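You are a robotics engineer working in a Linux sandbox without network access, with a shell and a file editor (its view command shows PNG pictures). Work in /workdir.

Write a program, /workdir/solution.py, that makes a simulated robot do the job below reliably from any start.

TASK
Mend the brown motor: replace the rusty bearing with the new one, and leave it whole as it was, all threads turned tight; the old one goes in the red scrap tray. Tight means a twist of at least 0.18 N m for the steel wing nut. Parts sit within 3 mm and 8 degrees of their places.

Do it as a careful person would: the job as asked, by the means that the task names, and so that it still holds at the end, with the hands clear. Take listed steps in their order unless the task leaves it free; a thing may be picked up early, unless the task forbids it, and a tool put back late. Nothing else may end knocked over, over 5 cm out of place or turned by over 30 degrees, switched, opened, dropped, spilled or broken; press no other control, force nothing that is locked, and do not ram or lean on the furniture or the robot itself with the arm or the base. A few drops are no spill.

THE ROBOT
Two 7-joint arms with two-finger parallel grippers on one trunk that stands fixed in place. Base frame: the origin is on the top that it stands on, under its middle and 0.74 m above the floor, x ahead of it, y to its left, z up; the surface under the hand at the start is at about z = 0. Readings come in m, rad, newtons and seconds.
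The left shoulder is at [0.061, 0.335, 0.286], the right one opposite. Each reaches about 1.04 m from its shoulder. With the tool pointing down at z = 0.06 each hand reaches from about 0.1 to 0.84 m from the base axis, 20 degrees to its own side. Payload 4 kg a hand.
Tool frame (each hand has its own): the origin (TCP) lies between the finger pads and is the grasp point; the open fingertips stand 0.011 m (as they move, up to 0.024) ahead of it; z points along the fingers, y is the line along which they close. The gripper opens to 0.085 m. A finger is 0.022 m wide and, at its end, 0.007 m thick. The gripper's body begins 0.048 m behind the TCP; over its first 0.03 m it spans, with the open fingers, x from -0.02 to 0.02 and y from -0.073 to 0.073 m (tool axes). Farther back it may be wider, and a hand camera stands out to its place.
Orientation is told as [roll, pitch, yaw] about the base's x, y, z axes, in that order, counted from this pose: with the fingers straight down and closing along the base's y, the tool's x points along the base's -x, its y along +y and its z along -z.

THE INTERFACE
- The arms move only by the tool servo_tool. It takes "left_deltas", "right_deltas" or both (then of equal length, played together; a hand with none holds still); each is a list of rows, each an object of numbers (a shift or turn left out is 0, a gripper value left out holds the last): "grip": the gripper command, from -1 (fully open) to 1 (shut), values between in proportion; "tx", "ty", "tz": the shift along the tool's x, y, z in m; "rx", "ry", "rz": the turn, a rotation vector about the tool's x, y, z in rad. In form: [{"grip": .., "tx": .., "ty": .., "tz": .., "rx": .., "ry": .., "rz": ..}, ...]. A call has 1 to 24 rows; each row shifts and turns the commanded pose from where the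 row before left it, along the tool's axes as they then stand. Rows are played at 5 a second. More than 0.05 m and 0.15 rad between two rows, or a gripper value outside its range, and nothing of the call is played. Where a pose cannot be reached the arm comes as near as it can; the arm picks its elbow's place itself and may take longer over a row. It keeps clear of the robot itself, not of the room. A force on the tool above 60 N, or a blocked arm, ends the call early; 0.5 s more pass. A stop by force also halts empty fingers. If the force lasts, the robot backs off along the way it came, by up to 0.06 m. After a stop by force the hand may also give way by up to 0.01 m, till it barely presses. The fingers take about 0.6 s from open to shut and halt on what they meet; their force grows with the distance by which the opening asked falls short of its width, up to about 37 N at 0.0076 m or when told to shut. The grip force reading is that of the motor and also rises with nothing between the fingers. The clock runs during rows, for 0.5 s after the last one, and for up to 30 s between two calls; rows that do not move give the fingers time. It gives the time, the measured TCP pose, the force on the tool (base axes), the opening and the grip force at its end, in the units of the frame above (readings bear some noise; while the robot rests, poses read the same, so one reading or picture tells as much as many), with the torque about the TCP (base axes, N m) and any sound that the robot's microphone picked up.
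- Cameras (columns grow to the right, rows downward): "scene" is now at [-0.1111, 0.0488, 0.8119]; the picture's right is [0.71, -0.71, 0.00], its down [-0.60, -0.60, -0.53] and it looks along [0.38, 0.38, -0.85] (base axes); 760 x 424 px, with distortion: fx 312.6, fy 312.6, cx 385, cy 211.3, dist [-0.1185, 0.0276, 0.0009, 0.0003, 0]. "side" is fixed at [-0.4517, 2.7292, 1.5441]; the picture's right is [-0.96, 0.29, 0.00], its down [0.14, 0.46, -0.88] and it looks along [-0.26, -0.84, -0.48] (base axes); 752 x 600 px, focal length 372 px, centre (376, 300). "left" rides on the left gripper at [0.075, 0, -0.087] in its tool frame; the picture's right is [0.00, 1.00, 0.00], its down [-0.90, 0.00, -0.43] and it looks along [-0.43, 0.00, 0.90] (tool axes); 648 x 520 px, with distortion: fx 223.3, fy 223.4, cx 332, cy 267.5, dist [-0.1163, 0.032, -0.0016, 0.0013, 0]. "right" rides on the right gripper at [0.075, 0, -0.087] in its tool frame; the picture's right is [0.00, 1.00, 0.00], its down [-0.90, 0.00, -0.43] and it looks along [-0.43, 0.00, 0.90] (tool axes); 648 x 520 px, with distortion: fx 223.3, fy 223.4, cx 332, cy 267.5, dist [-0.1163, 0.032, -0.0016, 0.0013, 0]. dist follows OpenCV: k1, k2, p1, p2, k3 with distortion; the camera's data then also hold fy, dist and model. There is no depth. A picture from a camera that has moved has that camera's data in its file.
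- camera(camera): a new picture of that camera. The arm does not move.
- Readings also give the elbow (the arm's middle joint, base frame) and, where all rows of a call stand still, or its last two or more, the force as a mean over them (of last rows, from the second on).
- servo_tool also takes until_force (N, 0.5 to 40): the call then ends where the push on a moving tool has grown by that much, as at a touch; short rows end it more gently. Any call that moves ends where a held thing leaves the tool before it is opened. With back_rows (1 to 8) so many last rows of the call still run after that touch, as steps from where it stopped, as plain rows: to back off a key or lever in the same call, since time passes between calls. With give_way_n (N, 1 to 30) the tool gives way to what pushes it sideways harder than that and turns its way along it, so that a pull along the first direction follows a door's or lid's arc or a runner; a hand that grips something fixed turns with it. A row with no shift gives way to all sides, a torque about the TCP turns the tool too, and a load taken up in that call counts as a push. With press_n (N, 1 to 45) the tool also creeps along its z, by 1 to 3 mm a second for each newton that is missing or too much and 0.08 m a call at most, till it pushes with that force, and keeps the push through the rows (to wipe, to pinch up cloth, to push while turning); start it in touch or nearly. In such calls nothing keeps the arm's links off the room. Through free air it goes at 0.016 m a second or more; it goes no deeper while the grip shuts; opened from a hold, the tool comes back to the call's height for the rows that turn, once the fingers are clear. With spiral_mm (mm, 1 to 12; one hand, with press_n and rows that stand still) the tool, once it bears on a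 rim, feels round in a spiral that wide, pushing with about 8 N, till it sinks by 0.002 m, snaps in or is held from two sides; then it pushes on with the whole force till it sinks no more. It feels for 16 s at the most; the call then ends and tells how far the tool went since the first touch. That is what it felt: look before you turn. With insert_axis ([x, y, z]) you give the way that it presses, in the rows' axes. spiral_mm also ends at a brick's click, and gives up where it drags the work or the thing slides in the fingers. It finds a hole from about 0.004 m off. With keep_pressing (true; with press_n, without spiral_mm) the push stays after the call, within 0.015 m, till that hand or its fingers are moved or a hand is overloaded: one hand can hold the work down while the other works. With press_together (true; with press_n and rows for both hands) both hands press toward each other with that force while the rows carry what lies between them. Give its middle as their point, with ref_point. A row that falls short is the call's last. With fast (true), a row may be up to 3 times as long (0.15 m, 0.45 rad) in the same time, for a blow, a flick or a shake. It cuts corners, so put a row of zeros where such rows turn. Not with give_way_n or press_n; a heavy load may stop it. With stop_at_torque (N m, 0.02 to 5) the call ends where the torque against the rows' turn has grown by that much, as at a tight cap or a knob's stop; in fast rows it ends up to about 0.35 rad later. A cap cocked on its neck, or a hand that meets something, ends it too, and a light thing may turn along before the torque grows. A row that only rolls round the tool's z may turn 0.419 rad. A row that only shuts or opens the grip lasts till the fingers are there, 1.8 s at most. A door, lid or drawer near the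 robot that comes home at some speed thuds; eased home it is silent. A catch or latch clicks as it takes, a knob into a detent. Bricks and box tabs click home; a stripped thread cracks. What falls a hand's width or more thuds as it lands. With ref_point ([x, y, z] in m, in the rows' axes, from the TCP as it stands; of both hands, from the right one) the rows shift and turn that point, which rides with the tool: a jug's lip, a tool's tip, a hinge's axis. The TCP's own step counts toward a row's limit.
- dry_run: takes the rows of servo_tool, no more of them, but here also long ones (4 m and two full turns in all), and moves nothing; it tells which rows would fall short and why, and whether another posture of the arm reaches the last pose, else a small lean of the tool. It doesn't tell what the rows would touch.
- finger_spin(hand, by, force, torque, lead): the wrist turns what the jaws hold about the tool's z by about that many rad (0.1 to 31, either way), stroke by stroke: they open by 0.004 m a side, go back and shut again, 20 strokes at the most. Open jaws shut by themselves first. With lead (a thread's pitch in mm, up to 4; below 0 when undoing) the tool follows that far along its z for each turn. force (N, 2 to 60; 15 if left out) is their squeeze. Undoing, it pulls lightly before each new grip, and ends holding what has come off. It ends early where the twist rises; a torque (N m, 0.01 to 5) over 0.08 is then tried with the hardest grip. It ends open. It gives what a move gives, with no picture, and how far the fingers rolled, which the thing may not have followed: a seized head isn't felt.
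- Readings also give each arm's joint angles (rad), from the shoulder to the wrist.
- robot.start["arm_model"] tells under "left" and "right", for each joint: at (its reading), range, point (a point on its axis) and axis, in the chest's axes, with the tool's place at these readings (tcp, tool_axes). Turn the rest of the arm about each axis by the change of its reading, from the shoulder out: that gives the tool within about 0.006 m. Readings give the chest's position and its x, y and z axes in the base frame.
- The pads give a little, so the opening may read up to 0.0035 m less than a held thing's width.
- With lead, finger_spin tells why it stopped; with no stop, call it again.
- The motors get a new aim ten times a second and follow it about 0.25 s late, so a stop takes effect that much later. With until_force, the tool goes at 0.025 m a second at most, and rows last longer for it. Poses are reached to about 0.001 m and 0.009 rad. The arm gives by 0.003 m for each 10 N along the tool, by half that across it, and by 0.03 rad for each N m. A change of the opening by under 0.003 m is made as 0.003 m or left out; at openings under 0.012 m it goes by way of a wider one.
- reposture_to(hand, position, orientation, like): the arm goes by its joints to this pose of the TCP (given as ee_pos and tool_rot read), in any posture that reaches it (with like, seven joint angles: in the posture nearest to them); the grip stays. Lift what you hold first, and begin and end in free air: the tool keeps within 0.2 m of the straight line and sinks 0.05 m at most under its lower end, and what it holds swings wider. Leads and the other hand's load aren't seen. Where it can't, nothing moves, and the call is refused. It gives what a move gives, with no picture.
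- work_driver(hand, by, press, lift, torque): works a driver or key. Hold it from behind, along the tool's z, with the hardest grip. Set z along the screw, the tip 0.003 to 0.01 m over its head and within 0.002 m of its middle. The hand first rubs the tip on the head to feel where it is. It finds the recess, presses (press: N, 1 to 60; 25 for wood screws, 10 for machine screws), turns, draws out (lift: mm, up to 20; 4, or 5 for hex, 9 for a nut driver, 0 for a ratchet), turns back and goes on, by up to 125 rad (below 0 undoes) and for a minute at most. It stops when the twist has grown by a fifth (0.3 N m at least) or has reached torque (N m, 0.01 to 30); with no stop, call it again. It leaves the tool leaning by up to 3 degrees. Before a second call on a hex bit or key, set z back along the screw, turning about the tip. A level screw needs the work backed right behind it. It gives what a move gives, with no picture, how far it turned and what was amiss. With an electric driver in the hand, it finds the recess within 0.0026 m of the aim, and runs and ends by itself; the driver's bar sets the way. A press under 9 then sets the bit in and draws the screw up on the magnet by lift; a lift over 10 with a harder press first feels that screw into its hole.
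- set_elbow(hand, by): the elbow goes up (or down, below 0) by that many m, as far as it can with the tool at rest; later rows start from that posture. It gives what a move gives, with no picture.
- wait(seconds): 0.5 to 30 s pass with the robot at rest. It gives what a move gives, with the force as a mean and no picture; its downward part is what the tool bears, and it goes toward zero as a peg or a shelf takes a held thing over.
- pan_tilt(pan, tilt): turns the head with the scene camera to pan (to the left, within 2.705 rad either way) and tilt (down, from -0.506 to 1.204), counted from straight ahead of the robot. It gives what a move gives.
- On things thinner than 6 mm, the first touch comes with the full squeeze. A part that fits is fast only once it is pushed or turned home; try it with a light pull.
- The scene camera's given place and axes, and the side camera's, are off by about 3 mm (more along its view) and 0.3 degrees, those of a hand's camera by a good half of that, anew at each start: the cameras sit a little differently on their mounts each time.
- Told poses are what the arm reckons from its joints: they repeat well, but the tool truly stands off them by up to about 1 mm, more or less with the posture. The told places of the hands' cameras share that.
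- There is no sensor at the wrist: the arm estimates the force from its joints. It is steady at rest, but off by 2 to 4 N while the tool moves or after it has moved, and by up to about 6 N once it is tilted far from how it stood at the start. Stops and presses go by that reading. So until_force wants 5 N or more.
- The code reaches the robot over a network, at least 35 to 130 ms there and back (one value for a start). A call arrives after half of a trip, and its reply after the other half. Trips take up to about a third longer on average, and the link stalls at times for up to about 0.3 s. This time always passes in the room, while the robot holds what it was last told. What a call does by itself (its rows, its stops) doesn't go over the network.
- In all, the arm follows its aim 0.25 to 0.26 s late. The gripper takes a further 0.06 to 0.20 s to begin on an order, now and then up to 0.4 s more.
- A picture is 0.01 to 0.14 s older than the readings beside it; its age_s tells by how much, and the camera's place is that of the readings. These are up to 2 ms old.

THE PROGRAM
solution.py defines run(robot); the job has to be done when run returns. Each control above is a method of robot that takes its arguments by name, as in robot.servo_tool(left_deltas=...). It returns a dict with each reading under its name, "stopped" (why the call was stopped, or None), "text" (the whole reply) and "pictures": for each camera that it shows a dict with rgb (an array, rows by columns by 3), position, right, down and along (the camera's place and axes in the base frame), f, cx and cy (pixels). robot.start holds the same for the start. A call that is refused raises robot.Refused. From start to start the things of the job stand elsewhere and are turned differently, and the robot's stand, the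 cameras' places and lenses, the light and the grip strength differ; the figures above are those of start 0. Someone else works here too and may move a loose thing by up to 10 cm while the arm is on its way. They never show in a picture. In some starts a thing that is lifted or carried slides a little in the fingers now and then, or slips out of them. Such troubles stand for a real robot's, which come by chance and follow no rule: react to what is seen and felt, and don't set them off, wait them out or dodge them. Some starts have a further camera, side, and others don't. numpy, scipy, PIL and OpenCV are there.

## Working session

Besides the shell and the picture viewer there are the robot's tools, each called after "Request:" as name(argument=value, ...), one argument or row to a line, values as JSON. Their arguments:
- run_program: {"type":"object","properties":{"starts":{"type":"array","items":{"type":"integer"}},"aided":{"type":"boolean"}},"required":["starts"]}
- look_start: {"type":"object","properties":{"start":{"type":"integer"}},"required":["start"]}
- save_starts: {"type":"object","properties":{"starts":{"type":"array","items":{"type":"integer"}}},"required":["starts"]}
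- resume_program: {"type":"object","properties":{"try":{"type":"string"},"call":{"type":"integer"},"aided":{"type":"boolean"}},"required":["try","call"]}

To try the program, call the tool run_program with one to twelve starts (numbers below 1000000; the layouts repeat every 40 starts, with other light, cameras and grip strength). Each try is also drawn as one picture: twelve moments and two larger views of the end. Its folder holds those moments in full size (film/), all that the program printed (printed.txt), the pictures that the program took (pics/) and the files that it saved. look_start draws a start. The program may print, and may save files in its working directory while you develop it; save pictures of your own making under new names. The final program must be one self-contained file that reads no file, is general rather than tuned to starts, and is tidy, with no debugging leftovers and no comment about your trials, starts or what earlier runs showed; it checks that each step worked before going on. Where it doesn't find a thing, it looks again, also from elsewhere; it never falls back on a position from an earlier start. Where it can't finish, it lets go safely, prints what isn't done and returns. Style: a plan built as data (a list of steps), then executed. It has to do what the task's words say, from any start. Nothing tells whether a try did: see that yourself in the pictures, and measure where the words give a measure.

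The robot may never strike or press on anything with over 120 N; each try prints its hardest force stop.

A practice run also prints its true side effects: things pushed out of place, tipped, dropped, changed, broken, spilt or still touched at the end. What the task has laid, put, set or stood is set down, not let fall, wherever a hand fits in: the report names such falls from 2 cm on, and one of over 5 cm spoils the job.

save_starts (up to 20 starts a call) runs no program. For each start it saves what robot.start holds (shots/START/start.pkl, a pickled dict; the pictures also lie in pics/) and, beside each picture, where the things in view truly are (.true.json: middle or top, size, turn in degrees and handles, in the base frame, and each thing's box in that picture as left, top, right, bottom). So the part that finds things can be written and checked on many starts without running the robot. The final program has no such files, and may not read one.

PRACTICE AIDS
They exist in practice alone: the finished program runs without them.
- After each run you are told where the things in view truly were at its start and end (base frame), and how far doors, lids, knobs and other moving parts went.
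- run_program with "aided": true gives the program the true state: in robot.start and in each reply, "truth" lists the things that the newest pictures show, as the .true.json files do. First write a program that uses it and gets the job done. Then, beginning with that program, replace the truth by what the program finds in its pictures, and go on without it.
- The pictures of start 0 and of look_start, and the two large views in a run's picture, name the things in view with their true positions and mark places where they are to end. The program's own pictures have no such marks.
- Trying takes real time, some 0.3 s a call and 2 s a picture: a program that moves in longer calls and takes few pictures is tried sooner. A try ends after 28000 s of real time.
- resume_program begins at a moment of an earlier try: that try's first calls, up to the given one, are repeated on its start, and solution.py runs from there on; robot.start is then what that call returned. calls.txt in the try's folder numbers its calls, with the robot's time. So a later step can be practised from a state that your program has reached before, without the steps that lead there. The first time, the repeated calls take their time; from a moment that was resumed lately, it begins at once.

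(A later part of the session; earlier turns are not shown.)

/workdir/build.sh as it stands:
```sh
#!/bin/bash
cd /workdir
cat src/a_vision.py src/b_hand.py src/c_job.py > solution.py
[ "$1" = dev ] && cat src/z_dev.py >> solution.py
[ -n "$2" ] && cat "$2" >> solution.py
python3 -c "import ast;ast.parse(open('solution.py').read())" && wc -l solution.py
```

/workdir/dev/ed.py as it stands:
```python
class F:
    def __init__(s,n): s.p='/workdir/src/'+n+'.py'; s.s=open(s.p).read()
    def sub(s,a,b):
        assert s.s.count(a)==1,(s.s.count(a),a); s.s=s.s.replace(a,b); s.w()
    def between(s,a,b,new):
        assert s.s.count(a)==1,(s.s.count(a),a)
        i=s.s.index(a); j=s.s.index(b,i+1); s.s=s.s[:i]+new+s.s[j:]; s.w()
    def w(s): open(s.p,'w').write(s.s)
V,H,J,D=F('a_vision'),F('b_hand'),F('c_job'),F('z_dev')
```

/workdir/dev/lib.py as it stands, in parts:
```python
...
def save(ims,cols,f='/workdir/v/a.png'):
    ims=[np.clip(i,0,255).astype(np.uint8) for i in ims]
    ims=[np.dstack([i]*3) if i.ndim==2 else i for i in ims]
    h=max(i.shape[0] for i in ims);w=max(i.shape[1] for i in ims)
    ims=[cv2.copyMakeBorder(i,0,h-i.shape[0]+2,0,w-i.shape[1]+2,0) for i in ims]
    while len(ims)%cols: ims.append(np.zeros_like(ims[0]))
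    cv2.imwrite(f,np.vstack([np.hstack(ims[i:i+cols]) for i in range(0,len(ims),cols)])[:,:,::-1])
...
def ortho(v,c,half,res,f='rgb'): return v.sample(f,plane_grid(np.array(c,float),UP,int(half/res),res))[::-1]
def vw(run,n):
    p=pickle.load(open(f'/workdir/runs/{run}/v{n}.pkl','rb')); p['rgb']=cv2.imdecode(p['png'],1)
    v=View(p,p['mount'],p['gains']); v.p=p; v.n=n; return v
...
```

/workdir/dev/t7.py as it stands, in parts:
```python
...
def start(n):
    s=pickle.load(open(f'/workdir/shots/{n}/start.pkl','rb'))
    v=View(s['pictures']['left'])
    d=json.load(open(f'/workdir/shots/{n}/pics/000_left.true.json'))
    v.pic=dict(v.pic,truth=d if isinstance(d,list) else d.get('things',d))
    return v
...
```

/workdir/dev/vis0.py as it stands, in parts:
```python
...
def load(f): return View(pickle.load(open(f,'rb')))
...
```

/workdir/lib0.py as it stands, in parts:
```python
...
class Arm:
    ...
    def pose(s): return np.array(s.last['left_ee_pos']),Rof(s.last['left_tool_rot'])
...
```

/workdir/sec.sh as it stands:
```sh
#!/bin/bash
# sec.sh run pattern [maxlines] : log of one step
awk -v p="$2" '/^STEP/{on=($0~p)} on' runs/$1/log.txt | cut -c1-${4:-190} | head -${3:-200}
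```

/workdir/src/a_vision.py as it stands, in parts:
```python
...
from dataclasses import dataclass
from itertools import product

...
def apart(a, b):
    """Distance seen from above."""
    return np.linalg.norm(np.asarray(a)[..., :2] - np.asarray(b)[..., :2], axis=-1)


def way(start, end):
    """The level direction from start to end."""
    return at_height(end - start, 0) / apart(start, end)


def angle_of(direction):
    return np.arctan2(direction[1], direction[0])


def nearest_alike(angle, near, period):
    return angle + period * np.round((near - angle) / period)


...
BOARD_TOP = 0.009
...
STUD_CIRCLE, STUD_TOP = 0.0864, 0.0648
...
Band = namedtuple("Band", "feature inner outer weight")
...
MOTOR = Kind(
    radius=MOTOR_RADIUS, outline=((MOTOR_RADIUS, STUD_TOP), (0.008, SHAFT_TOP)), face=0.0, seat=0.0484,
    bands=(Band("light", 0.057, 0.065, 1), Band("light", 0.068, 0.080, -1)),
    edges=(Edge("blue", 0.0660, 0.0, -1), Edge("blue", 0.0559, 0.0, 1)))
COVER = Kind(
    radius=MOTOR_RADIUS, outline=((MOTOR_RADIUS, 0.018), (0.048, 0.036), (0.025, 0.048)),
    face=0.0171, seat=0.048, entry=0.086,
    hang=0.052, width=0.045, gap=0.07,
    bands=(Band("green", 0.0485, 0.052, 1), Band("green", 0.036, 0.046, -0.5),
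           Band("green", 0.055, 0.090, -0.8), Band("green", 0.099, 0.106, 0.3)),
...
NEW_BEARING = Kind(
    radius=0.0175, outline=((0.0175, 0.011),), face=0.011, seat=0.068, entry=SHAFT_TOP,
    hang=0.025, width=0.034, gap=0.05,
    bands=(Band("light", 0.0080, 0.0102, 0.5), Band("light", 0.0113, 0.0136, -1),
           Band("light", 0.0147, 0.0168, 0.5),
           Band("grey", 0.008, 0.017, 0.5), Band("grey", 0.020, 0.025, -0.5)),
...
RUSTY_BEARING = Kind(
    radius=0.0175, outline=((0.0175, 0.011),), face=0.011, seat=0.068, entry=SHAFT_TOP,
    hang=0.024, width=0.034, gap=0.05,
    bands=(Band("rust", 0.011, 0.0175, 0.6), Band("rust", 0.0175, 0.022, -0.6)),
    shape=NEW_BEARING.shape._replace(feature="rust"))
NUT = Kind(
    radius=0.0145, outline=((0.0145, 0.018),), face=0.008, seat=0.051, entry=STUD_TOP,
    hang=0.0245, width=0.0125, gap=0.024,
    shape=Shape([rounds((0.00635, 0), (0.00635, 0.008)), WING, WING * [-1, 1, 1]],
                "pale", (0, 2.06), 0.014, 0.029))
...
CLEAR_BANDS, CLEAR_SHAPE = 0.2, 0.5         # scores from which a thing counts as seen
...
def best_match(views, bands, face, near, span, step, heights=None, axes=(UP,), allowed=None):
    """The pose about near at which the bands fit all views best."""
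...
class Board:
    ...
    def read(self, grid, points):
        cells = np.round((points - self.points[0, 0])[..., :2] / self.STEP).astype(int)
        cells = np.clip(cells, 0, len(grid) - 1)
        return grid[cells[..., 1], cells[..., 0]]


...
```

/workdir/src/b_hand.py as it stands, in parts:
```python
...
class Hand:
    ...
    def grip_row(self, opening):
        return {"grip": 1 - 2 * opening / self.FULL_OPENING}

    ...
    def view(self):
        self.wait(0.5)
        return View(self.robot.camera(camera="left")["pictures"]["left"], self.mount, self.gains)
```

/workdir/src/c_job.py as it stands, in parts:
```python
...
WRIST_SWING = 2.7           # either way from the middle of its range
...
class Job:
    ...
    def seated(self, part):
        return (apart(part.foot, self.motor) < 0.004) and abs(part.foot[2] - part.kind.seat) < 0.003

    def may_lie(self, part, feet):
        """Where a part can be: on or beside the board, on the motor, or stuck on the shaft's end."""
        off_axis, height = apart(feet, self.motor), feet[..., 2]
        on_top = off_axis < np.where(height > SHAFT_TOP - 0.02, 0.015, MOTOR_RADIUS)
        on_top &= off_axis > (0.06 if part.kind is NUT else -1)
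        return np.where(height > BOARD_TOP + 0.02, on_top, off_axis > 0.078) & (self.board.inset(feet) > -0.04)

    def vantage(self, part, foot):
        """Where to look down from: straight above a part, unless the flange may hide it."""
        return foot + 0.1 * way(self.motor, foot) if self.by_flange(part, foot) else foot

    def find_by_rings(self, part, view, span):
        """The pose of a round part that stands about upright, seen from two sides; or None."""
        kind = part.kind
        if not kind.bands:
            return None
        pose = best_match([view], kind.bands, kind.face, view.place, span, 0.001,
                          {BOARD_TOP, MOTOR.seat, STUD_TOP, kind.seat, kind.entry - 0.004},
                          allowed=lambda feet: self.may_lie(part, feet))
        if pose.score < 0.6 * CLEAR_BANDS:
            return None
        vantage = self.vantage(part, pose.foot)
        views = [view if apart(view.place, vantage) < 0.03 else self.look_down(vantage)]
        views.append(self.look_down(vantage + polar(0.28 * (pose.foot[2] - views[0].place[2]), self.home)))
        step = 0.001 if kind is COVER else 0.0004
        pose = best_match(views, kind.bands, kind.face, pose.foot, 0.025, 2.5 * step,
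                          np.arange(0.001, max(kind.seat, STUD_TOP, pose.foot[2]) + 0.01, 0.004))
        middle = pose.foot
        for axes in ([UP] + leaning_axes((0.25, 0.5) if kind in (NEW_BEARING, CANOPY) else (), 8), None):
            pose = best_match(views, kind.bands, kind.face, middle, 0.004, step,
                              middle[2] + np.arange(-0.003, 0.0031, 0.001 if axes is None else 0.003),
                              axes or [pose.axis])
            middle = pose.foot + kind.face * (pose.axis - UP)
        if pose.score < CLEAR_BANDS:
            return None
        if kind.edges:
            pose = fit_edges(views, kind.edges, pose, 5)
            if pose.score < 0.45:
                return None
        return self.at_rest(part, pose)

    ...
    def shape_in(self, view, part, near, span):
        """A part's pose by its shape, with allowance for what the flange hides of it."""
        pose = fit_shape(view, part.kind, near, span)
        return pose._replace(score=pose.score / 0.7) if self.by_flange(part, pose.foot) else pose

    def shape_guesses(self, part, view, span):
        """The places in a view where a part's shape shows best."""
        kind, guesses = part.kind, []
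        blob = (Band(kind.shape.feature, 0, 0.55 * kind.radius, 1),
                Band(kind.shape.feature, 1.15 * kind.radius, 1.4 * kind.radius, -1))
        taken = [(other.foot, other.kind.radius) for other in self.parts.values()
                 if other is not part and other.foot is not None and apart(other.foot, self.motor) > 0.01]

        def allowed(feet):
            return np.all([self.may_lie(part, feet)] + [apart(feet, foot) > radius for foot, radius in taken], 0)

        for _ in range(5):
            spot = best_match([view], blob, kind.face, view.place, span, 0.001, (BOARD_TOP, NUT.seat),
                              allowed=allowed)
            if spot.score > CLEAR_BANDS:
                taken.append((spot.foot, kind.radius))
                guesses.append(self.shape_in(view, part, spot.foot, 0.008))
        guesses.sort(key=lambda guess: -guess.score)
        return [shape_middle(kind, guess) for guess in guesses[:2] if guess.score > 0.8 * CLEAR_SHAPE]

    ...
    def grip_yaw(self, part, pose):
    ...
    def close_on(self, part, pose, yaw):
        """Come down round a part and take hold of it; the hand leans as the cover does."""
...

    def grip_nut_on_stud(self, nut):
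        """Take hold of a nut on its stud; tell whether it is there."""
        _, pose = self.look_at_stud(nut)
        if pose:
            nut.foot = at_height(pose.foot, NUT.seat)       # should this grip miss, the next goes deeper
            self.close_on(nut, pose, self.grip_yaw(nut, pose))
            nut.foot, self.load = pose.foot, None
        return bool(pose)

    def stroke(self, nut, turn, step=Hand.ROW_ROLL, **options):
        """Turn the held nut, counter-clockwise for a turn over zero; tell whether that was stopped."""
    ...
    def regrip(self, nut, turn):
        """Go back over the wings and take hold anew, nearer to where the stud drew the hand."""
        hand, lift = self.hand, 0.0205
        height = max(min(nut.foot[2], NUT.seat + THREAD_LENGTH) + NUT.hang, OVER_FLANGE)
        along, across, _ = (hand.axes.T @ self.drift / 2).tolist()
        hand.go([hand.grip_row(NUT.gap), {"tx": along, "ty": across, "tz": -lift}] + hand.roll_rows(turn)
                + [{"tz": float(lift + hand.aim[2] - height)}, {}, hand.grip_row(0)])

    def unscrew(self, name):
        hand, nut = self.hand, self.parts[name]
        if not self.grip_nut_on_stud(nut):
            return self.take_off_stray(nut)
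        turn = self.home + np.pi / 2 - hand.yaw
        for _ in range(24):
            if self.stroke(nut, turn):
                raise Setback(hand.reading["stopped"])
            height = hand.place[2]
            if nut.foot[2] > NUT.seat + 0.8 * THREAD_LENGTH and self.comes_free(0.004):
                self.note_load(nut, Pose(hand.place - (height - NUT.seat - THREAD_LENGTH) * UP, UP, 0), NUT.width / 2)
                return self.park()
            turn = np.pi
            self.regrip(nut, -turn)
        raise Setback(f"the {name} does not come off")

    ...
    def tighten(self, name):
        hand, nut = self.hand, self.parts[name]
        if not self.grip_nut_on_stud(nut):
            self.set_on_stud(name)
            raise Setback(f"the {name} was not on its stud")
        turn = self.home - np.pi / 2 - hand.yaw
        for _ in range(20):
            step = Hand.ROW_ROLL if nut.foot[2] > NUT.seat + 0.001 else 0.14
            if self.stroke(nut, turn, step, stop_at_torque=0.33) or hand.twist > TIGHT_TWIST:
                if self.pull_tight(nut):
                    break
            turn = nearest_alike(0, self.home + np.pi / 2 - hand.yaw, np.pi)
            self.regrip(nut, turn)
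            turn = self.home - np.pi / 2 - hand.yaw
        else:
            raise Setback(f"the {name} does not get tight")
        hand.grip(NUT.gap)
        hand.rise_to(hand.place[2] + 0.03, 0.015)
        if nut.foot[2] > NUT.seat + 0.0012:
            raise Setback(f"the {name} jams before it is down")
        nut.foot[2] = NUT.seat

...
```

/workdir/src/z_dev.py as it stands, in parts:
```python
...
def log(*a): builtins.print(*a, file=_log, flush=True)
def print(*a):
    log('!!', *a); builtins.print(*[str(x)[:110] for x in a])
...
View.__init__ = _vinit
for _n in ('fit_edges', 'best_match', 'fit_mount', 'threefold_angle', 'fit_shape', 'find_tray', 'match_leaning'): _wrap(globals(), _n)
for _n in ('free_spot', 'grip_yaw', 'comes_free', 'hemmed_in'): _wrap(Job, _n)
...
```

```bash
cd /workdir && for r in runs/018_start* runs/019_start* runs/020_start* runs/021_start*; do grep -E '>stand_up|>draw_out|>close_on .*(bearing|canopy).*h-?[1-9]' $r/log.txt | grep -v nut | sed "s|^|$(basename $r) |" | cut -c1-110 | head -6; done
```

```text
018_start15  >draw_out canopy P([562.5 530.2 9.0] t0.0@0 s0.63 h1)
019_start24  >draw_out canopy P([539.9 638.7 25.3] t67.6@64 s0.58 h64)
019_start9  >stand_up canopy P([595.5 711.7 33.0] t0.0@9 s0.78 h9)
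020_start11  >stand_up new bearing P([421.3 316.0 26.5] t90.0@102 s0.66 h102)
020_start11  >stand_up new bearing P([407.0 332.4 26.5] t90.0@99 s0.66 h99)
020_start11  >stand_up new bearing P([408.0 332.8 26.5] t90.0@98 s0.67 h98)
020_start11  >stand_up new bearing P([408.4 332.5 26.5] t90.0@98 s0.65 h98)
020_start11  >stand_up new bearing P([408.8 333.1 26.5] t90.0@99 s0.65 h99)
020_start11  >stand_up new bearing P([408.3 333.9 26.5] t90.0@96 s0.65 h96)
020_start25  >stand_up new bearing P([387.9 284.5 26.5] t90.0@31 s0.63 h31)
020_start25  >stand_up new bearing P([372.5 289.0 26.5] t90.0@90 s0.68 h90)
020_start25  >stand_up new bearing P([373.0 288.4 26.5] t90.0@89 s0.68 h89)
020_start25  >stand_up new bearing P([375.3 288.5 26.5] t90.0@91 s0.69 h91)
020_start25  >draw_out new bearing P([399.7 624.5 9.0] t0.0@0 s0.91 h0)
020_start26  >stand_up new bearing P([428.9 339.2 26.5] t90.0@46 s0.71 h46)
020_start26  >draw_out new bearing P([409.5 635.5 9.0] t0.0@0 s0.94 h0)
020_start27  >close_on new bearing P([469.8 484.6 51.0] t0.0@0 s0.79 h-1) -1.8580
020_start27  >stand_up new bearing P([388.0 287.2 26.5] t90.0@154 s0.68 h154)
020_start27  >stand_up new bearing P([416.6 297.4 26.5] t90.0@114 s0.66 h114)
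020_start27  >stand_up new bearing P([360.7 285.9 26.5] t90.0@90 s0.64 h90)
020_start27  >stand_up new bearing P([360.5 286.9 26.5] t90.0@89 s0.65 h89)
020_start27  >draw_out new bearing P([428.5 459.2 9.0] t0.0@0 s0.94 h0)
020_start29  >stand_up new bearing P([646.6 629.3 26.5] t90.0@134 s0.69 h134)
020_start29  >stand_up new bearing P([645.8 618.7 26.5] t90.0@117 s0.64 h117)
020_start29  >stand_up new bearing P([645.4 608.1 26.5] t90.0@119 s0.64 h119)
020_start29  >stand_up new bearing P([645.9 608.4 26.5] t90.0@120 s0.64 h120)
020_start29  >stand_up new bearing P([644.9 607.5 26.5] t90.0@119 s0.64 h119)
020_start29  >stand_up new bearing P([645.6 608.3 26.5] t90.0@120 s0.65 h120)
020_start31  >stand_up new bearing P([390.8 296.3 26.5] t90.0@56 s0.68 h56)
020_start31  >stand_up new bearing P([400.1 298.8 26.5] t90.0@159 s0.69 h159)
020_start31  >stand_up new bearing P([385.5 297.5 26.5] t90.0@99 s0.71 h99)
020_start31  >stand_up new bearing P([385.7 298.6 26.5] t90.0@102 s0.68 h102)
020_start31  >stand_up new bearing P([384.5 298.2 26.5] t90.0@101 s0.70 h101)
020_start31  >stand_up new bearing P([386.0 297.0 26.5] t90.0@99 s0.70 h99)
021_start28  >stand_up new bearing P([535.2 521.5 68.5] t90.0@153 s0.51 h153)
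021_start32  >stand_up new bearing P([534.6 519.8 68.5] t90.0@153 s0.50 h153)
021_start32  >stand_up new bearing P([534.1 519.6 68.5] t90.0@151 s0.50 h151)
021_start32  >stand_up new bearing P([534.8 520.3 68.5] t90.0@153 s0.50 h153)
```

```bash
cd /workdir && ./sec.sh 021_start28 'fit the new' 2000 150 | grep -E '^STEP|^!!|>pinch|>stand_up|>draw_out|>close_on|>lay_down|>locate|T:|fit_edges|fit_shape' | cut -c1-150 | head -50; cat > /tmp/a.py <<'E'
exec(open('/workdir/dev/lib.py').read())
ims=[]
for n in (31,36,43):
    v=vw('021_start32',n); ims.append(ortho(v,[0.483,0.555,0.0484],0.11,0.0006)); 
for n in (31,36,43):
    v=vw('021_start32',n); ims.append(255*ortho(v,[0.483,0.555,0.0484],0.11,0.0006,'pale')); 
save(ims,3)
E
python3 /tmp/a.py
```

```text
STEP fit the new bearing at call 262 cpu 26
 >locate new bearing
 =fit_shape v32 . [436.6 512.4 51.0] 0.0080 -> P([423.8 517.9 68.5] t90.0@31 s0.52 h31)
 =fit_shape v32 . [459.6 496.4 51.0] 0.0080 -> P([466.7 487.8 68.5] t90.0@79 s0.51 h79)
 =fit_shape v32 . [487.6 494.4 51.0] 0.0080 -> P([481.0 486.9 68.5] t90.0@93 s0.59 h93)
 =fit_shape v32 . [470.6 556.4 51.0] 0.0080 -> P([469.3 552.1 68.5] t90.0@98 s0.51 h98)
 =fit_shape v32 . [513.6 508.4 51.0] 0.0080 -> P([511.5 499.4 68.5] t90.0@135 s0.63 h135)
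 =fit_shape v35 . [507.6 503.2 51.0] 0.0200 -> P([532.0 517.1 68.5] t90.0@147 s0.51 h147)
 =fit_shape v36 . [527.3 520.1 51.0] 0.0200 -> P([542.6 539.6 68.5] t90.0@171 s0.48 h171)
 =fit_shape v37 . [537.2 540.5 51.0] 0.0200 -> P([535.6 521.4 68.5] t90.0@146 s0.48 h146)
 =fit_shape v38 . [480.7 492.4 51.0] 0.0200 -> P([501.4 493.7 68.5] t90.0@112 s0.45 h112)
 =fit_shape v39 . [499.3 498.7 51.0] 0.0200 -> P([512.3 498.5 68.5] t90.0@120 s0.45 h120)
 =fit_shape v40 . [509.6 503.2 51.0] 0.0200 -> P([534.2 520.2 68.5] t90.0@153 s0.51 h153)
 =fit_edges (v41) . P([481.9 554.7 48.4] t0.0@0 s1.19 h0) 2 -> P([482.1 554.6 48.4] t0.0@0 s1.00 h0)
 >locate new bearing
 =fit_edges (v43 v44) . P([466.7 575.1 40.1] t28.6@-90 s0.43 h0) 5 -> P([468.9 572.9 41.5] t20.7@-114 s0.28 h0)
 =fit_shape v42 . [447.3 514.5 51.0] 0.0080 -> P([451.6 508.2 68.5] t90.0@49 s0.50 h49)
 =fit_shape v42 . [471.3 500.5 51.0] 0.0080 -> P([475.1 496.0 68.5] t90.0@75 s0.59 h75)
 =fit_shape v42 . [522.3 513.5 51.0] 0.0080 -> P([527.6 509.4 68.5] t90.0@134 s0.45 h134)
 =fit_shape v42 . [537.3 538.5 51.0] 0.0080 -> P([543.5 537.3 68.5] t90.0@166 s0.44 h166)
 =fit_shape v42 . [498.3 500.5 51.0] 0.0080 -> P([492.8 494.4 68.5] t90.0@94 s0.57 h94)
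 =fit_shape v45 . [476.6 501.3 51.0] 0.0200 -> P([499.9 494.6 68.5] t90.0@112 s0.50 h112)
 =fit_shape v46 . [497.8 499.7 51.0] 0.0200 -> P([509.9 497.6 68.5] t90.0@117 s0.46 h117)
 =fit_shape v47 . [507.4 502.5 51.0] 0.0200 -> P([502.2 494.0 68.5] t90.0@108 s0.44 h108)
 =fit_shape v48 . [492.4 499.8 51.0] 0.0200 -> P([516.2 501.9 68.5] t90.0@129 s0.49 h129)
 =fit_shape v49 . [512.8 506.2 51.0] 0.0200 -> P([535.8 522.5 68.5] t90.0@154 s0.50 h154)
 =fit_shape v50 . [530.8 524.8 51.0] 0.0200 -> P([536.7 522.0 68.5] t90.0@150 s0.44 h150)
 =fit_shape v51 . [436.4 512.8 51.0] 0.0080 -> P([423.0 519.4 68.5] t90.0@30 s0.52 h30)
 =fit_shape v51 . [459.4 496.8 51.0] 0.0080 -> P([466.5 488.0 68.5] t90.0@79 s0.51 h79)
 =fit_shape v51 . [488.4 494.8 51.0] 0.0080 -> P([482.4 487.3 68.5] t90.0@94 s0.58 h94)
 =fit_shape v51 . [514.4 508.8 51.0] 0.0080 -> P([511.3 499.6 68.5] t90.0@136 s0.63 h136)
 =fit_shape v51 . [551.4 325.8 9.0] 0.0080 -> P([547.8 320.8 26.5] t90.0@165 s0.34 h165)
 =fit_shape v54 . [507.3 503.4 51.0] 0.0200 -> P([531.4 516.4 68.5] t90.0@147 s0.51 h147)
 =fit_shape v55 . [526.8 519.4 51.0] 0.0200 -> P([542.4 539.8 68.5] t90.0@171 s0.49 h171)
 =fit_shape v56 . [537.0 540.6 51.0] 0.0200 -> P([533.2 518.2 68.5] t90.0@141 s0.49 h141)
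 =fit_shape v57 . [482.0 492.8 51.0] 0.0200 -> P([498.8 493.0 68.5] t90.0@108 s0.44 h108)
 =fit_shape v58 . [497.1 498.3 51.0] 0.0200 -> P([513.1 499.0 68.5] t90.0@121 s0.46 h121)
 =fit_shape v59 . [510.3 503.6 51.0] 0.0200 -> P([535.2 521.5 68.5] t90.0@153 s0.51 h153)
 >stand_up new bearing P([535.2 521.5 68.5] t90.0@153 s0.51 h153)
 >pinch new bearing P([535.2 521.5 68.5] t90.0@153 s0.51 h153) -3.6152 0.6100
!! fit the new bearing: the fingers missed the new bearing
 >locate new bearing
 =fit_edges (v61 v62) . P([467.8 547.0 58.0] t0.0@0 s0.28 h0) 5 -> P([467.1 542.0 59.0] t29.5@79 s0.33 h0)
 =fit_shape v60 . [447.8 514.6 51.0] 0.0080 -> P([452.2 507.9 68.5] t90.0@48 s0.50 h48)
 =fit_shape v60 . [470.8 500.6 51.0] 0.0080 -> P([476.9 495.6 68.5] t90.0@76 s0.58 h76)
 =fit_shape v60 . [537.8 538.6 51.0] 0.0080 -> P([543.1 534.0 68.5] t90.0@164 s0.43 h164)
 =fit_shape v60 . [499.8 500.6 51.0] 0.0080 -> P([494.3 494.5 68.5] t90.0@94 s0.57 h94)
 =fit_shape v60 . [469.8 604.6 51.0] 0.0080 -> P([469.4 596.3 68.5] t90.0@102 s0.30 h102)
 =fit_shape v63 . [478.2 500.9 51.0] 0.0200 -> P([501.5 495.4 68.5] t90.0@112 s0.49 h112)
 =fit_shape v64 . [499.4 500.4 51.0] 0.0200 -> P([499.5 493.0 68.5] t90.0@106 s0.42 h106)
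```

View /workdir/v/a.png

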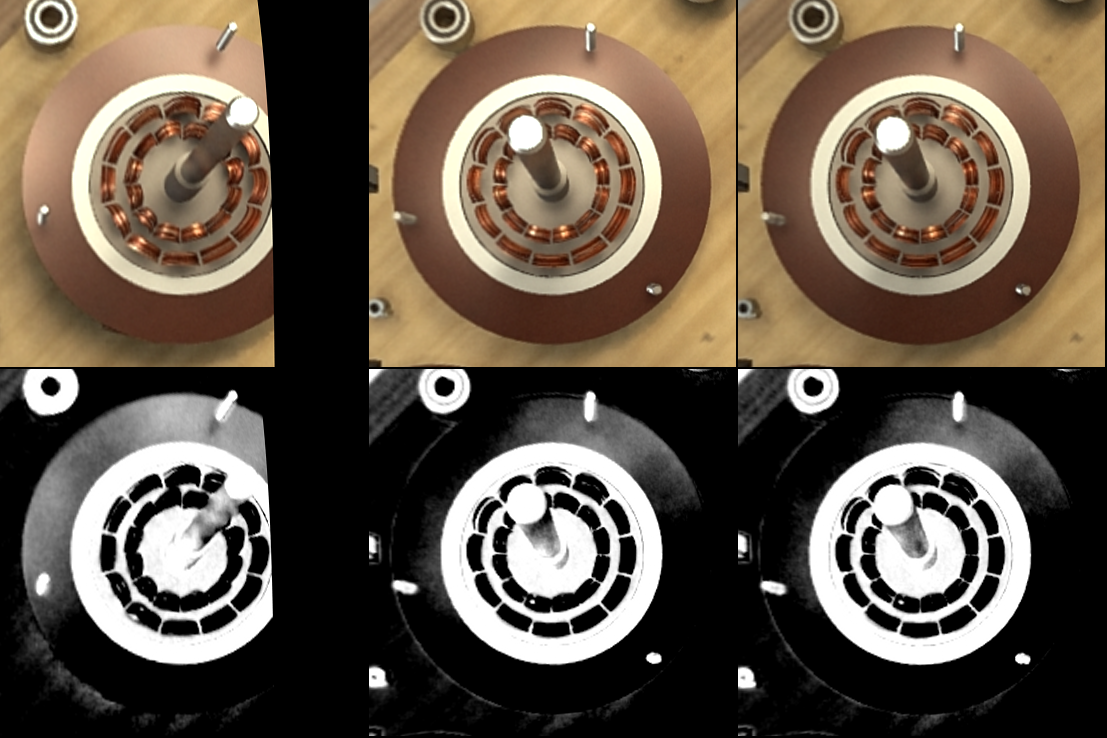

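```bash
cd /workdir && cat > /tmp/a.py <<'E'
exec(open('/workdir/dev/lib.py').read())
import re
# open-motor views without any bearing on it: false scores for the rusty bands; and true scores on the shaft
for run in sorted(glob.glob('/workdir/runs/021_start*')):
    name=os.path.basename(run); L=open(run+'/log.txt').read()
    sec=L[L.index('STEP fit the new'):L.index('STEP put the cover')]
    m=re.search(r'=fit_edges \(v(\d+)\) \. P\(\[([\d.]+) ([\d.]+) 48.4\]',sec)
    v=vw(name,int(m[1])); mot=np.array([float(m[2]),float(m[3]),0])/1e3
    out=[]
    for K in (RUSTY_BEARING,NEW_BEARING):
        p=best_match([v],K.bands,K.face,v.place,0.12,0.001,[0.0484,0.0648,0.068],allowed=lambda f:apart(f,mot)<0.096)
        out.append(f"{p.score:.2f} r{apart(p.foot,mot)*1e3:.0f} z{p.foot[2]*1e3:.0f}")
    sec2=L[L.index('STEP lay the rusty'):L.index('STEP fit the new')]
    t=re.findall(r'=best_match \(v\d+[^)]*\) \. 0.0110.*-> P\(.* s([\d.]+)',sec2)
    t2=re.findall(r'=best_match \(v\d+\) \. 0.0110 \S+ \S+ \S+ 0.\d+ 0.0010 \{.*-> P\(.* s([\d.]+)',sec)
    print(name,out,'true rusty',t,'new first',t2[:4])
E
python3 /tmp/a.py
```

```text
021_start25 ['0.13 r30 z68', '0.28 r4 z68'] true rusty ['0.40', '0.35', '0.35', '0.35', '0.37'] new first ['0.68', '0.88', '0.89']
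021_start26 ['0.13 r30 z68', '0.32 r4 z68'] true rusty ['0.42', '0.36', '0.37', '0.37', '0.39'] new first ['1.04', '1.05', '0.92']
021_start27 ['0.13 r30 z68', '0.25 r54 z48'] true rusty ['0.40', '0.35', '0.36', '0.36', '0.32'] new first ['0.62', '0.83', '0.82']
021_start28 ['0.14 r30 z68', '0.29 r3 z68'] true rusty ['0.42', '0.36', '0.37', '0.37', '0.36'] new first ['0.37', '0.50', '0.36', '0.45']
021_start29 ['0.14 r30 z68', '0.26 r3 z68'] true rusty ['0.36', '0.33', '0.33', '0.33', '0.35'] new first ['0.27', '0.51', '0.74', '0.82']
021_start31 ['0.14 r28 z68', '0.29 r3 z68'] true rusty ['0.41', '0.34', '0.35', '0.35', '0.40'] new first ['0.70', '0.95', '1.02', '0.99']
021_start32 ['0.13 r29 z68', '0.30 r4 z68'] true rusty ['0.40', '0.35', '0.37', '0.37', '0.40'] new first ['0.40', '0.48', '0.45', '0.39']
021_start33 ['0.14 r30 z68', '0.30 r4 z68'] true rusty ['0.41', '0.36', '0.37', '0.37', '0.35'] new first ['0.43', '0.68', '1.14', '0.92']
021_start34 ['0.13 r29 z68', '0.30 r54 z48'] true rusty ['0.41', '0.35', '0.35', '0.35', '0.35'] new first ['0.92', '1.01', '0.92']
021_start35 ['0.14 r29 z68', '0.31 r4 z68'] true rusty ['0.43', '0.39', '0.39', '0.39', '0.41'] new first ['0.34', '0.96', '0.92']
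```

```bash
cd /workdir && rm -rf src_bak6 && cp -r src src_bak6 && cat > /tmp/e.py <<'E'
exec(open('/workdir/dev/ed.py').read())
J.between('    def find_by_rings(self, part, view, span):', '        vantage = self.vantage(part, pose.foot)\n        views = [view if',
'''    def likely_spots(self, part, view, span, bands, heights):
        """The places in a view where bands fit, the best first, but for those that other parts take up."""
        taken = [(other.foot, min(other.kind.radius, 0.055)) for other in self.parts.values()
                 if other is not part and other.foot is not None and apart(other.foot, self.motor) > 0.01]

        def allowed(feet):
            return np.all([self.may_lie(part, feet)] + [apart(feet, foot) > radius for foot, radius in taken], 0)

        while bands:
            spot = best_match([view], bands, part.kind.face, view.place, span, 0.001, heights, allowed=allowed)
            if spot.score < 0.6 * CLEAR_BANDS:
                return
            taken.append((spot.foot, part.kind.radius))
            yield spot

    def find_by_rings(self, part, view, span):
        """The pose of a round part that stands about upright; or None."""
        kind = part.kind
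        heights = {BOARD_TOP, MOTOR.seat, STUD_TOP, kind.seat, kind.entry - 0.004}
        spots = islice(self.likely_spots(part, view, span, kind.bands, heights), 1 if kind is COVER else 3)
        return next(filter(None, (self.confirm_rings(part, view, spot) for spot in spots)), None)

    def confirm_rings(self, part, view, pose):
        """A likely pose, measured from two sides; or None if the part is not there."""
        kind = part.kind
''')
J.between('        kind, guesses = part.kind, []\n', '        guesses.sort(',
'''        kind = part.kind
        blob = (Band(kind.shape.feature, 0, 0.55 * kind.radius, 1),
                Band(kind.shape.feature, 1.15 * kind.radius, 1.4 * kind.radius, -1))
        # No shape stands out against the inside of the open motor.
        heights = (BOARD_TOP, NUT.seat) if self.seated(self.parts["cover"]) else (BOARD_TOP,)
        guesses = [self.shape_in(view, part, spot.foot, 0.008)
                   for spot in islice(self.likely_spots(part, view, span, blob, heights), 5)]
''')
V.sub('from itertools import product','from itertools import islice, product')
# strokes that end with the fingers clear of the cover's dome
J.sub('''    def grip_nut_on_stud(self, nut):''','''    def stroke_middle(self, nut):
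        """The yaw halfway through the strokes on a nut, so that the fingers open along the cover's dome."""
        across = nearest_alike(angle_of(way(self.motor, nut.foot)) + np.pi / 2, self.home, np.pi)
        return np.clip(across, self.home - 1.0, self.home + 1.0)

    def grip_nut_on_stud(self, nut):''')
J.sub('''            self.close_on(nut, pose, self.grip_yaw(nut, pose))
            nut.foot, self.load''','''            self.close_on(nut, pose, nearest_alike(pose.heading + np.pi / 2, self.stroke_middle(nut), np.pi))
            nut.foot, self.load''')
J.sub('''        hand, lift = self.hand, 0.0205
''','''        hand, lift, eased = self.hand, 0.0205, 0.003
''')
J.sub('''[{"tz": float(lift + hand.aim[2] - height)}, {}, hand.grip_row(0)])''',
'''[{"tz": float(lift + hand.aim[2] - height - 2 * eased)}, {"tz": eased}, {"tz": eased}, {}, hand.grip_row(0)])''')
J.sub('''        turn = self.home + np.pi / 2 - hand.yaw
        for _ in range(24):
            if self.stroke(nut, turn):''','''        end = self.stroke_middle(nut) + np.pi / 2
        for _ in range(24):
            if self.stroke(nut, end - hand.yaw):''')
J.sub('''            turn = np.pi
            self.regrip(nut, -turn)
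''','''            self.regrip(nut, -np.pi)
''')
J.sub('''        turn = self.home - np.pi / 2 - hand.yaw
        for _ in range(20):''','''        end = self.stroke_middle(nut) - np.pi / 2
        for _ in range(20):''')
J.sub('''self.stroke(nut, turn, step, stop_at_torque=0.33)''','''self.stroke(nut, end - hand.yaw, step, stop_at_torque=0.33)''')
J.sub('''            turn = nearest_alike(0, self.home + np.pi / 2 - hand.yaw, np.pi)
            self.regrip(nut, turn)
            turn = self.home - np.pi / 2 - hand.yaw
''','''            self.regrip(nut, nearest_alike(0, end + np.pi - hand.yaw, np.pi))
''')
E
python3 /tmp/e.py && grep -n "def tighten" -A32 src/c_job.py
```

```text
734:    def tighten(self, name):
735-        hand, nut = self.hand, self.parts[name]
736-        if not self.grip_nut_on_stud(nut):
737-            self.set_on_stud(name)
738-            raise Setback(f"the {name} was not on its stud")
739-        end = self.stroke_middle(nut) - np.pi / 2
740-        for _ in range(20):
741-            step = Hand.ROW_ROLL if nut.foot[2] > NUT.seat + 0.001 else 0.14
742-            if self.stroke(nut, end - hand.yaw, step, stop_at_torque=0.33) or hand.twist > TIGHT_TWIST:
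743-                if self.pull_tight(nut):
744-                    break
745-            self.regrip(nut, nearest_alike(0, end + np.pi - hand.yaw, np.pi))
746-        else:
747-            raise Setback(f"the {name} does not get tight")
748-        hand.grip(NUT.gap)
749-        hand.rise_to(hand.place[2] + 0.03, 0.015)
750-        if nut.foot[2] > NUT.seat + 0.0012:
751-            raise Setback(f"the {name} jams before it is down")
752-        nut.foot[2] = NUT.seat
753-
754-    def pull_tight(self, nut):
755-        """Turn on in small steps till several readings agree that the nut is tight."""
756-        twists = [self.hand.twist]
757-        for _ in range(14):
758-            self.stroke(nut, -0.06)
759-            twists.append(self.hand.twist)
760-            if len(twists) >= 3 and np.mean(twists[-3:]) > TIGHT_TWIST:
761-                return True
762-            if len(twists) >= 5 and np.mean(twists) < 0.1:
763-                break
764-        return False
765-
766-    def recover(self):
```

```bash
cd /workdir && python3 -c "
import pickle
s=pickle.load(open('shots/0/start.pkl','rb'));print(s['arm_model']['left']['range'])"; grep -h 'allow' runs/021_start35/calls.txt | head -2; head -c 600 runs/021_start35/calls.txt
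```

```text
[[-3.05433, 3.05433], [-2.19911, 2.19911], [-3.05433, 3.05433], [0.03491, 2.53073], [-3.05433, 3.05433], [-2.04204, 2.04204], [-3.05433, 3.05433]]
1 3.2 s servo_tool
2 4.5 s servo_tool
3 5.6 s wait
4 5.7 s camera
5 7.9 s servo_tool
6 9.0 s wait
7 9.0 s camera
8 12.2 s servo_tool
9 14.6 s servo_tool
10 15.7 s wait
11 15.7 s camera
12 17.6 s servo_tool
13 18.9 s servo_tool
14 20.0 s wait
15 20.1 s camera
16 22.0 s servo_tool
17 23.4 s servo_tool
18 24.4 s wait
19 24.5 s camera
20 26.6 s servo_tool
21 28.0 s servo_tool
22 29.0 s wait
23 29.1 s camera
24 31.6 s servo_tool
25 33.3 s servo_tool
26 34.4 s wait
27 34.5 s camera
28 39.6 s servo_tool
29 40.6 s wait
30 40.7 s camera
31 44.0 s servo_tool
32 45.1 s wait
33 45.2 s camera
34 47.5 s ser
```

```bash
cd /workdir && cat > /tmp/e.py <<'E'
exec(open('/workdir/dev/ed.py').read())
J.sub('''            self.regrip(nut, nearest_alike(0, end + np.pi - hand.yaw, np.pi))
''','''            if hand.yaw < end + 0.1:
                self.regrip(nut, np.pi)
''')
J.sub('''        for _ in range(20):
            step = Hand''','''        for _ in range(26):
            step = Hand''')
J.sub('''        for _ in range(14):
            self.stroke(nut, -0.06)
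''','''        while len(twists) < 15 and self.hand.yaw - 0.06 > self.home - WRIST_SWING:
            self.stroke(nut, -0.06)
''')
E
python3 /tmp/e.py && ./build.sh dev && sed -i "s/'find_tray', 'match_leaning'/'find_tray', 'match_leaning'/" src/z_dev.py && ./sec.sh 021_start33 'take the cover off' 2000 150 | grep -E '^STEP|^!!|>pinch|>stand_up|>draw_out|>close_on|>lay_down|>locate|T:|fit_edges|fit_shape' | cut -c1-170 | head -30;  ./sec.sh 021_start28 'put the cover back' 2000 150 | grep -E '^STEP|^!!|>pinch|>stand_up|>draw_out|>close_on|>lay_down|>locate|T:|fit_edges|fit_shape' | cut -c1-170 | head -24; for s in 26 33; do ./sec.sh 021_start$s 'put the canopy back' 2000 150 | grep -E '^STEP|^!!|>pinch|>stand_up|>draw_out|>close_on|>lay_down|>locate|T:' | cut -c1-170 | head -10; done
```

```text
1591 solution.py
STEP take the cover off at call 210 cpu 17
 >locate cover
 =fit_edges (v22 v23) . P([483.3 553.9 46.0] t0.0@0 s0.75 h0) 5 -> P([483.8 554.1 48.0] t0.3@-134 s0.95 h0)
 >close_on cover P([483.8 554.0 48.0] t0.0@0 s0.95 h0) -3.1170
 >lay_down [394.6 336.5 9.0] -3.1170
!! take the cover off: stopped in row 6 (left hand): the held thing left the tool; the commanded pose is now the measured one
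!! freeing the hand: the cover slipped out
 >locate cover
 =fit_edges (v24 v25) . P([483.7 553.5 46.0] t0.0@0 s0.74 h0) 5 -> P([483.9 553.6 47.8] t0.1@-93 s0.95 h0)
 >close_on cover P([483.9 553.5 48.0] t0.0@0 s0.95 h0) -3.1170
 >lay_down [394.6 336.5 9.0] -3.1170
 >locate cover
 =fit_edges (v26 v27) . P([394.7 336.9 7.0] t0.0@0 s0.73 h0) 5 -> P([395.4 336.9 8.8] t0.2@-125 s0.93 h0)
STEP put the cover back at call 493 cpu 104
 >locate cover
 =fit_edges (v94 v95) . P([395.4 340.4 7.0] t0.0@0 s0.71 h0) 5 -> P([395.7 340.9 8.9] t0.2@10 s0.93 h0)
 =fit_edges (v96) . P([482.4 554.5 48.4] t0.0@0 s1.20 h0) 2 -> P([481.9 554.6 48.4] t0.0@0 s1.00 h0)
 >locate cover
 =fit_edges (v97 v98) . P([396.2 341.1 8.0] t0.0@0 s0.71 h0) 5 -> P([395.8 340.8 9.0] t0.1@-36 s0.94 h0)
 >close_on cover P([395.8 340.8 9.0] t0.0@0 s0.94 h0) -3.0720
  #510 876s 5r  [395.8 340.2 85.9] r-2,0,-3.070 F1,1,-2 M-0.07 o70.0   T:motcov[365.0 300.0 33.0]t0y-130 rel[-30.8 -40.2 -52.9]
!! put the cover back: the fingers missed the cover
 >locate cover
 =fit_edges (v100 v101) . P([364.3 299.9 8.0] t0.0@0 s0.70 h0) 5 -> P([364.3 299.5 8.8] t0.1@-22 s0.89 h0)
 =fit_edges (v102) . P([481.9 554.6 48.4] t0.0@0 s1.18 h0) 2 -> P([481.9 554.4 48.4] t0.0@0 s1.00 h0)
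 >locate cover
 =fit_edges (v103 v104) . P([364.5 299.2 8.0] t0.0@0 s0.70 h0) 5 -> P([364.2 299.5 8.9] t0.1@15 s0.89 h0)
 >close_on cover P([364.2 299.5 9.0] t0.0@0 s0.89 h0) -3.0720
 =fit_edges (v105) . P([363.3 299.6 32.8] t0.1@94 s0.50 h0) 5 -> P([364.0 299.6 34.9] t0.2@112 s0.60 h0)
 =fit_edges (v106) . P([481.1 554.0 142.4] t0.2@112 s0.52 h0) 5 -> P([481.1 553.9 142.3] t0.2@83 s0.63 h0)
 >locate cover
 =fit_edges (v107 v108) . P([482.2 555.2 47.0] t0.0@0 s0.74 h0) 5 -> P([482.1 555.0 47.9] t0.3@27 s0.93 h0)
STEP put the canopy back at call 544 cpu 64
 >locate canopy
 >locate canopy
 >close_on canopy P([406.6 372.3 9.0] t0.0@0 s0.93 h0) -3.0310
  #562 1185s 6r  [406.3 372.4 65.9] r0,4,-3.035 F-1,0,2 M-0.04 o74.8   T:crecan[437.0 304.0 21.0]t0y-129 rel[30.7 -68.4 -44.9]
!! put the canopy back: the fingers missed the canopy
  #567 1191s 1r  [406.8 372.1 40.7] r0,4,-3.035 F-0,-0,2 M0.12 o84.8   T:crecan[439.0 300.0 21.0]t0y-128 rel[32.2 -72.1 -19.7]
 >locate canopy
 >locate canopy
 >close_on canopy P([438.6 299.9 9.0] t0.0@0 s0.89 h0) -3.0810
STEP put the canopy back at call 602 cpu 76
 >locate canopy
 >locate canopy
 >close_on canopy P([594.8 703.8 9.0] t0.0@0 s0.94 h0) -3.1170
  #621 1218s 6r  [594.6 704.1 65.6] r2,-2,-3.121 F-2,-1,-0 M0.09 o75.7   T:crecan[636.0 745.0 21.0]t0y-137 rel[41.4 40.9 -44.6]
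!! put the canopy back: the fingers missed the canopy
 >locate canopy
 >locate canopy
 >close_on canopy P([635.8 744.8 9.0] t0.0@0 s0.98 h0) -3.1670
 >locate canopy
```

```bash
cd /workdir; ./build.sh dev dev/exp_drop2.py
```

```text
1665 solution.py
```

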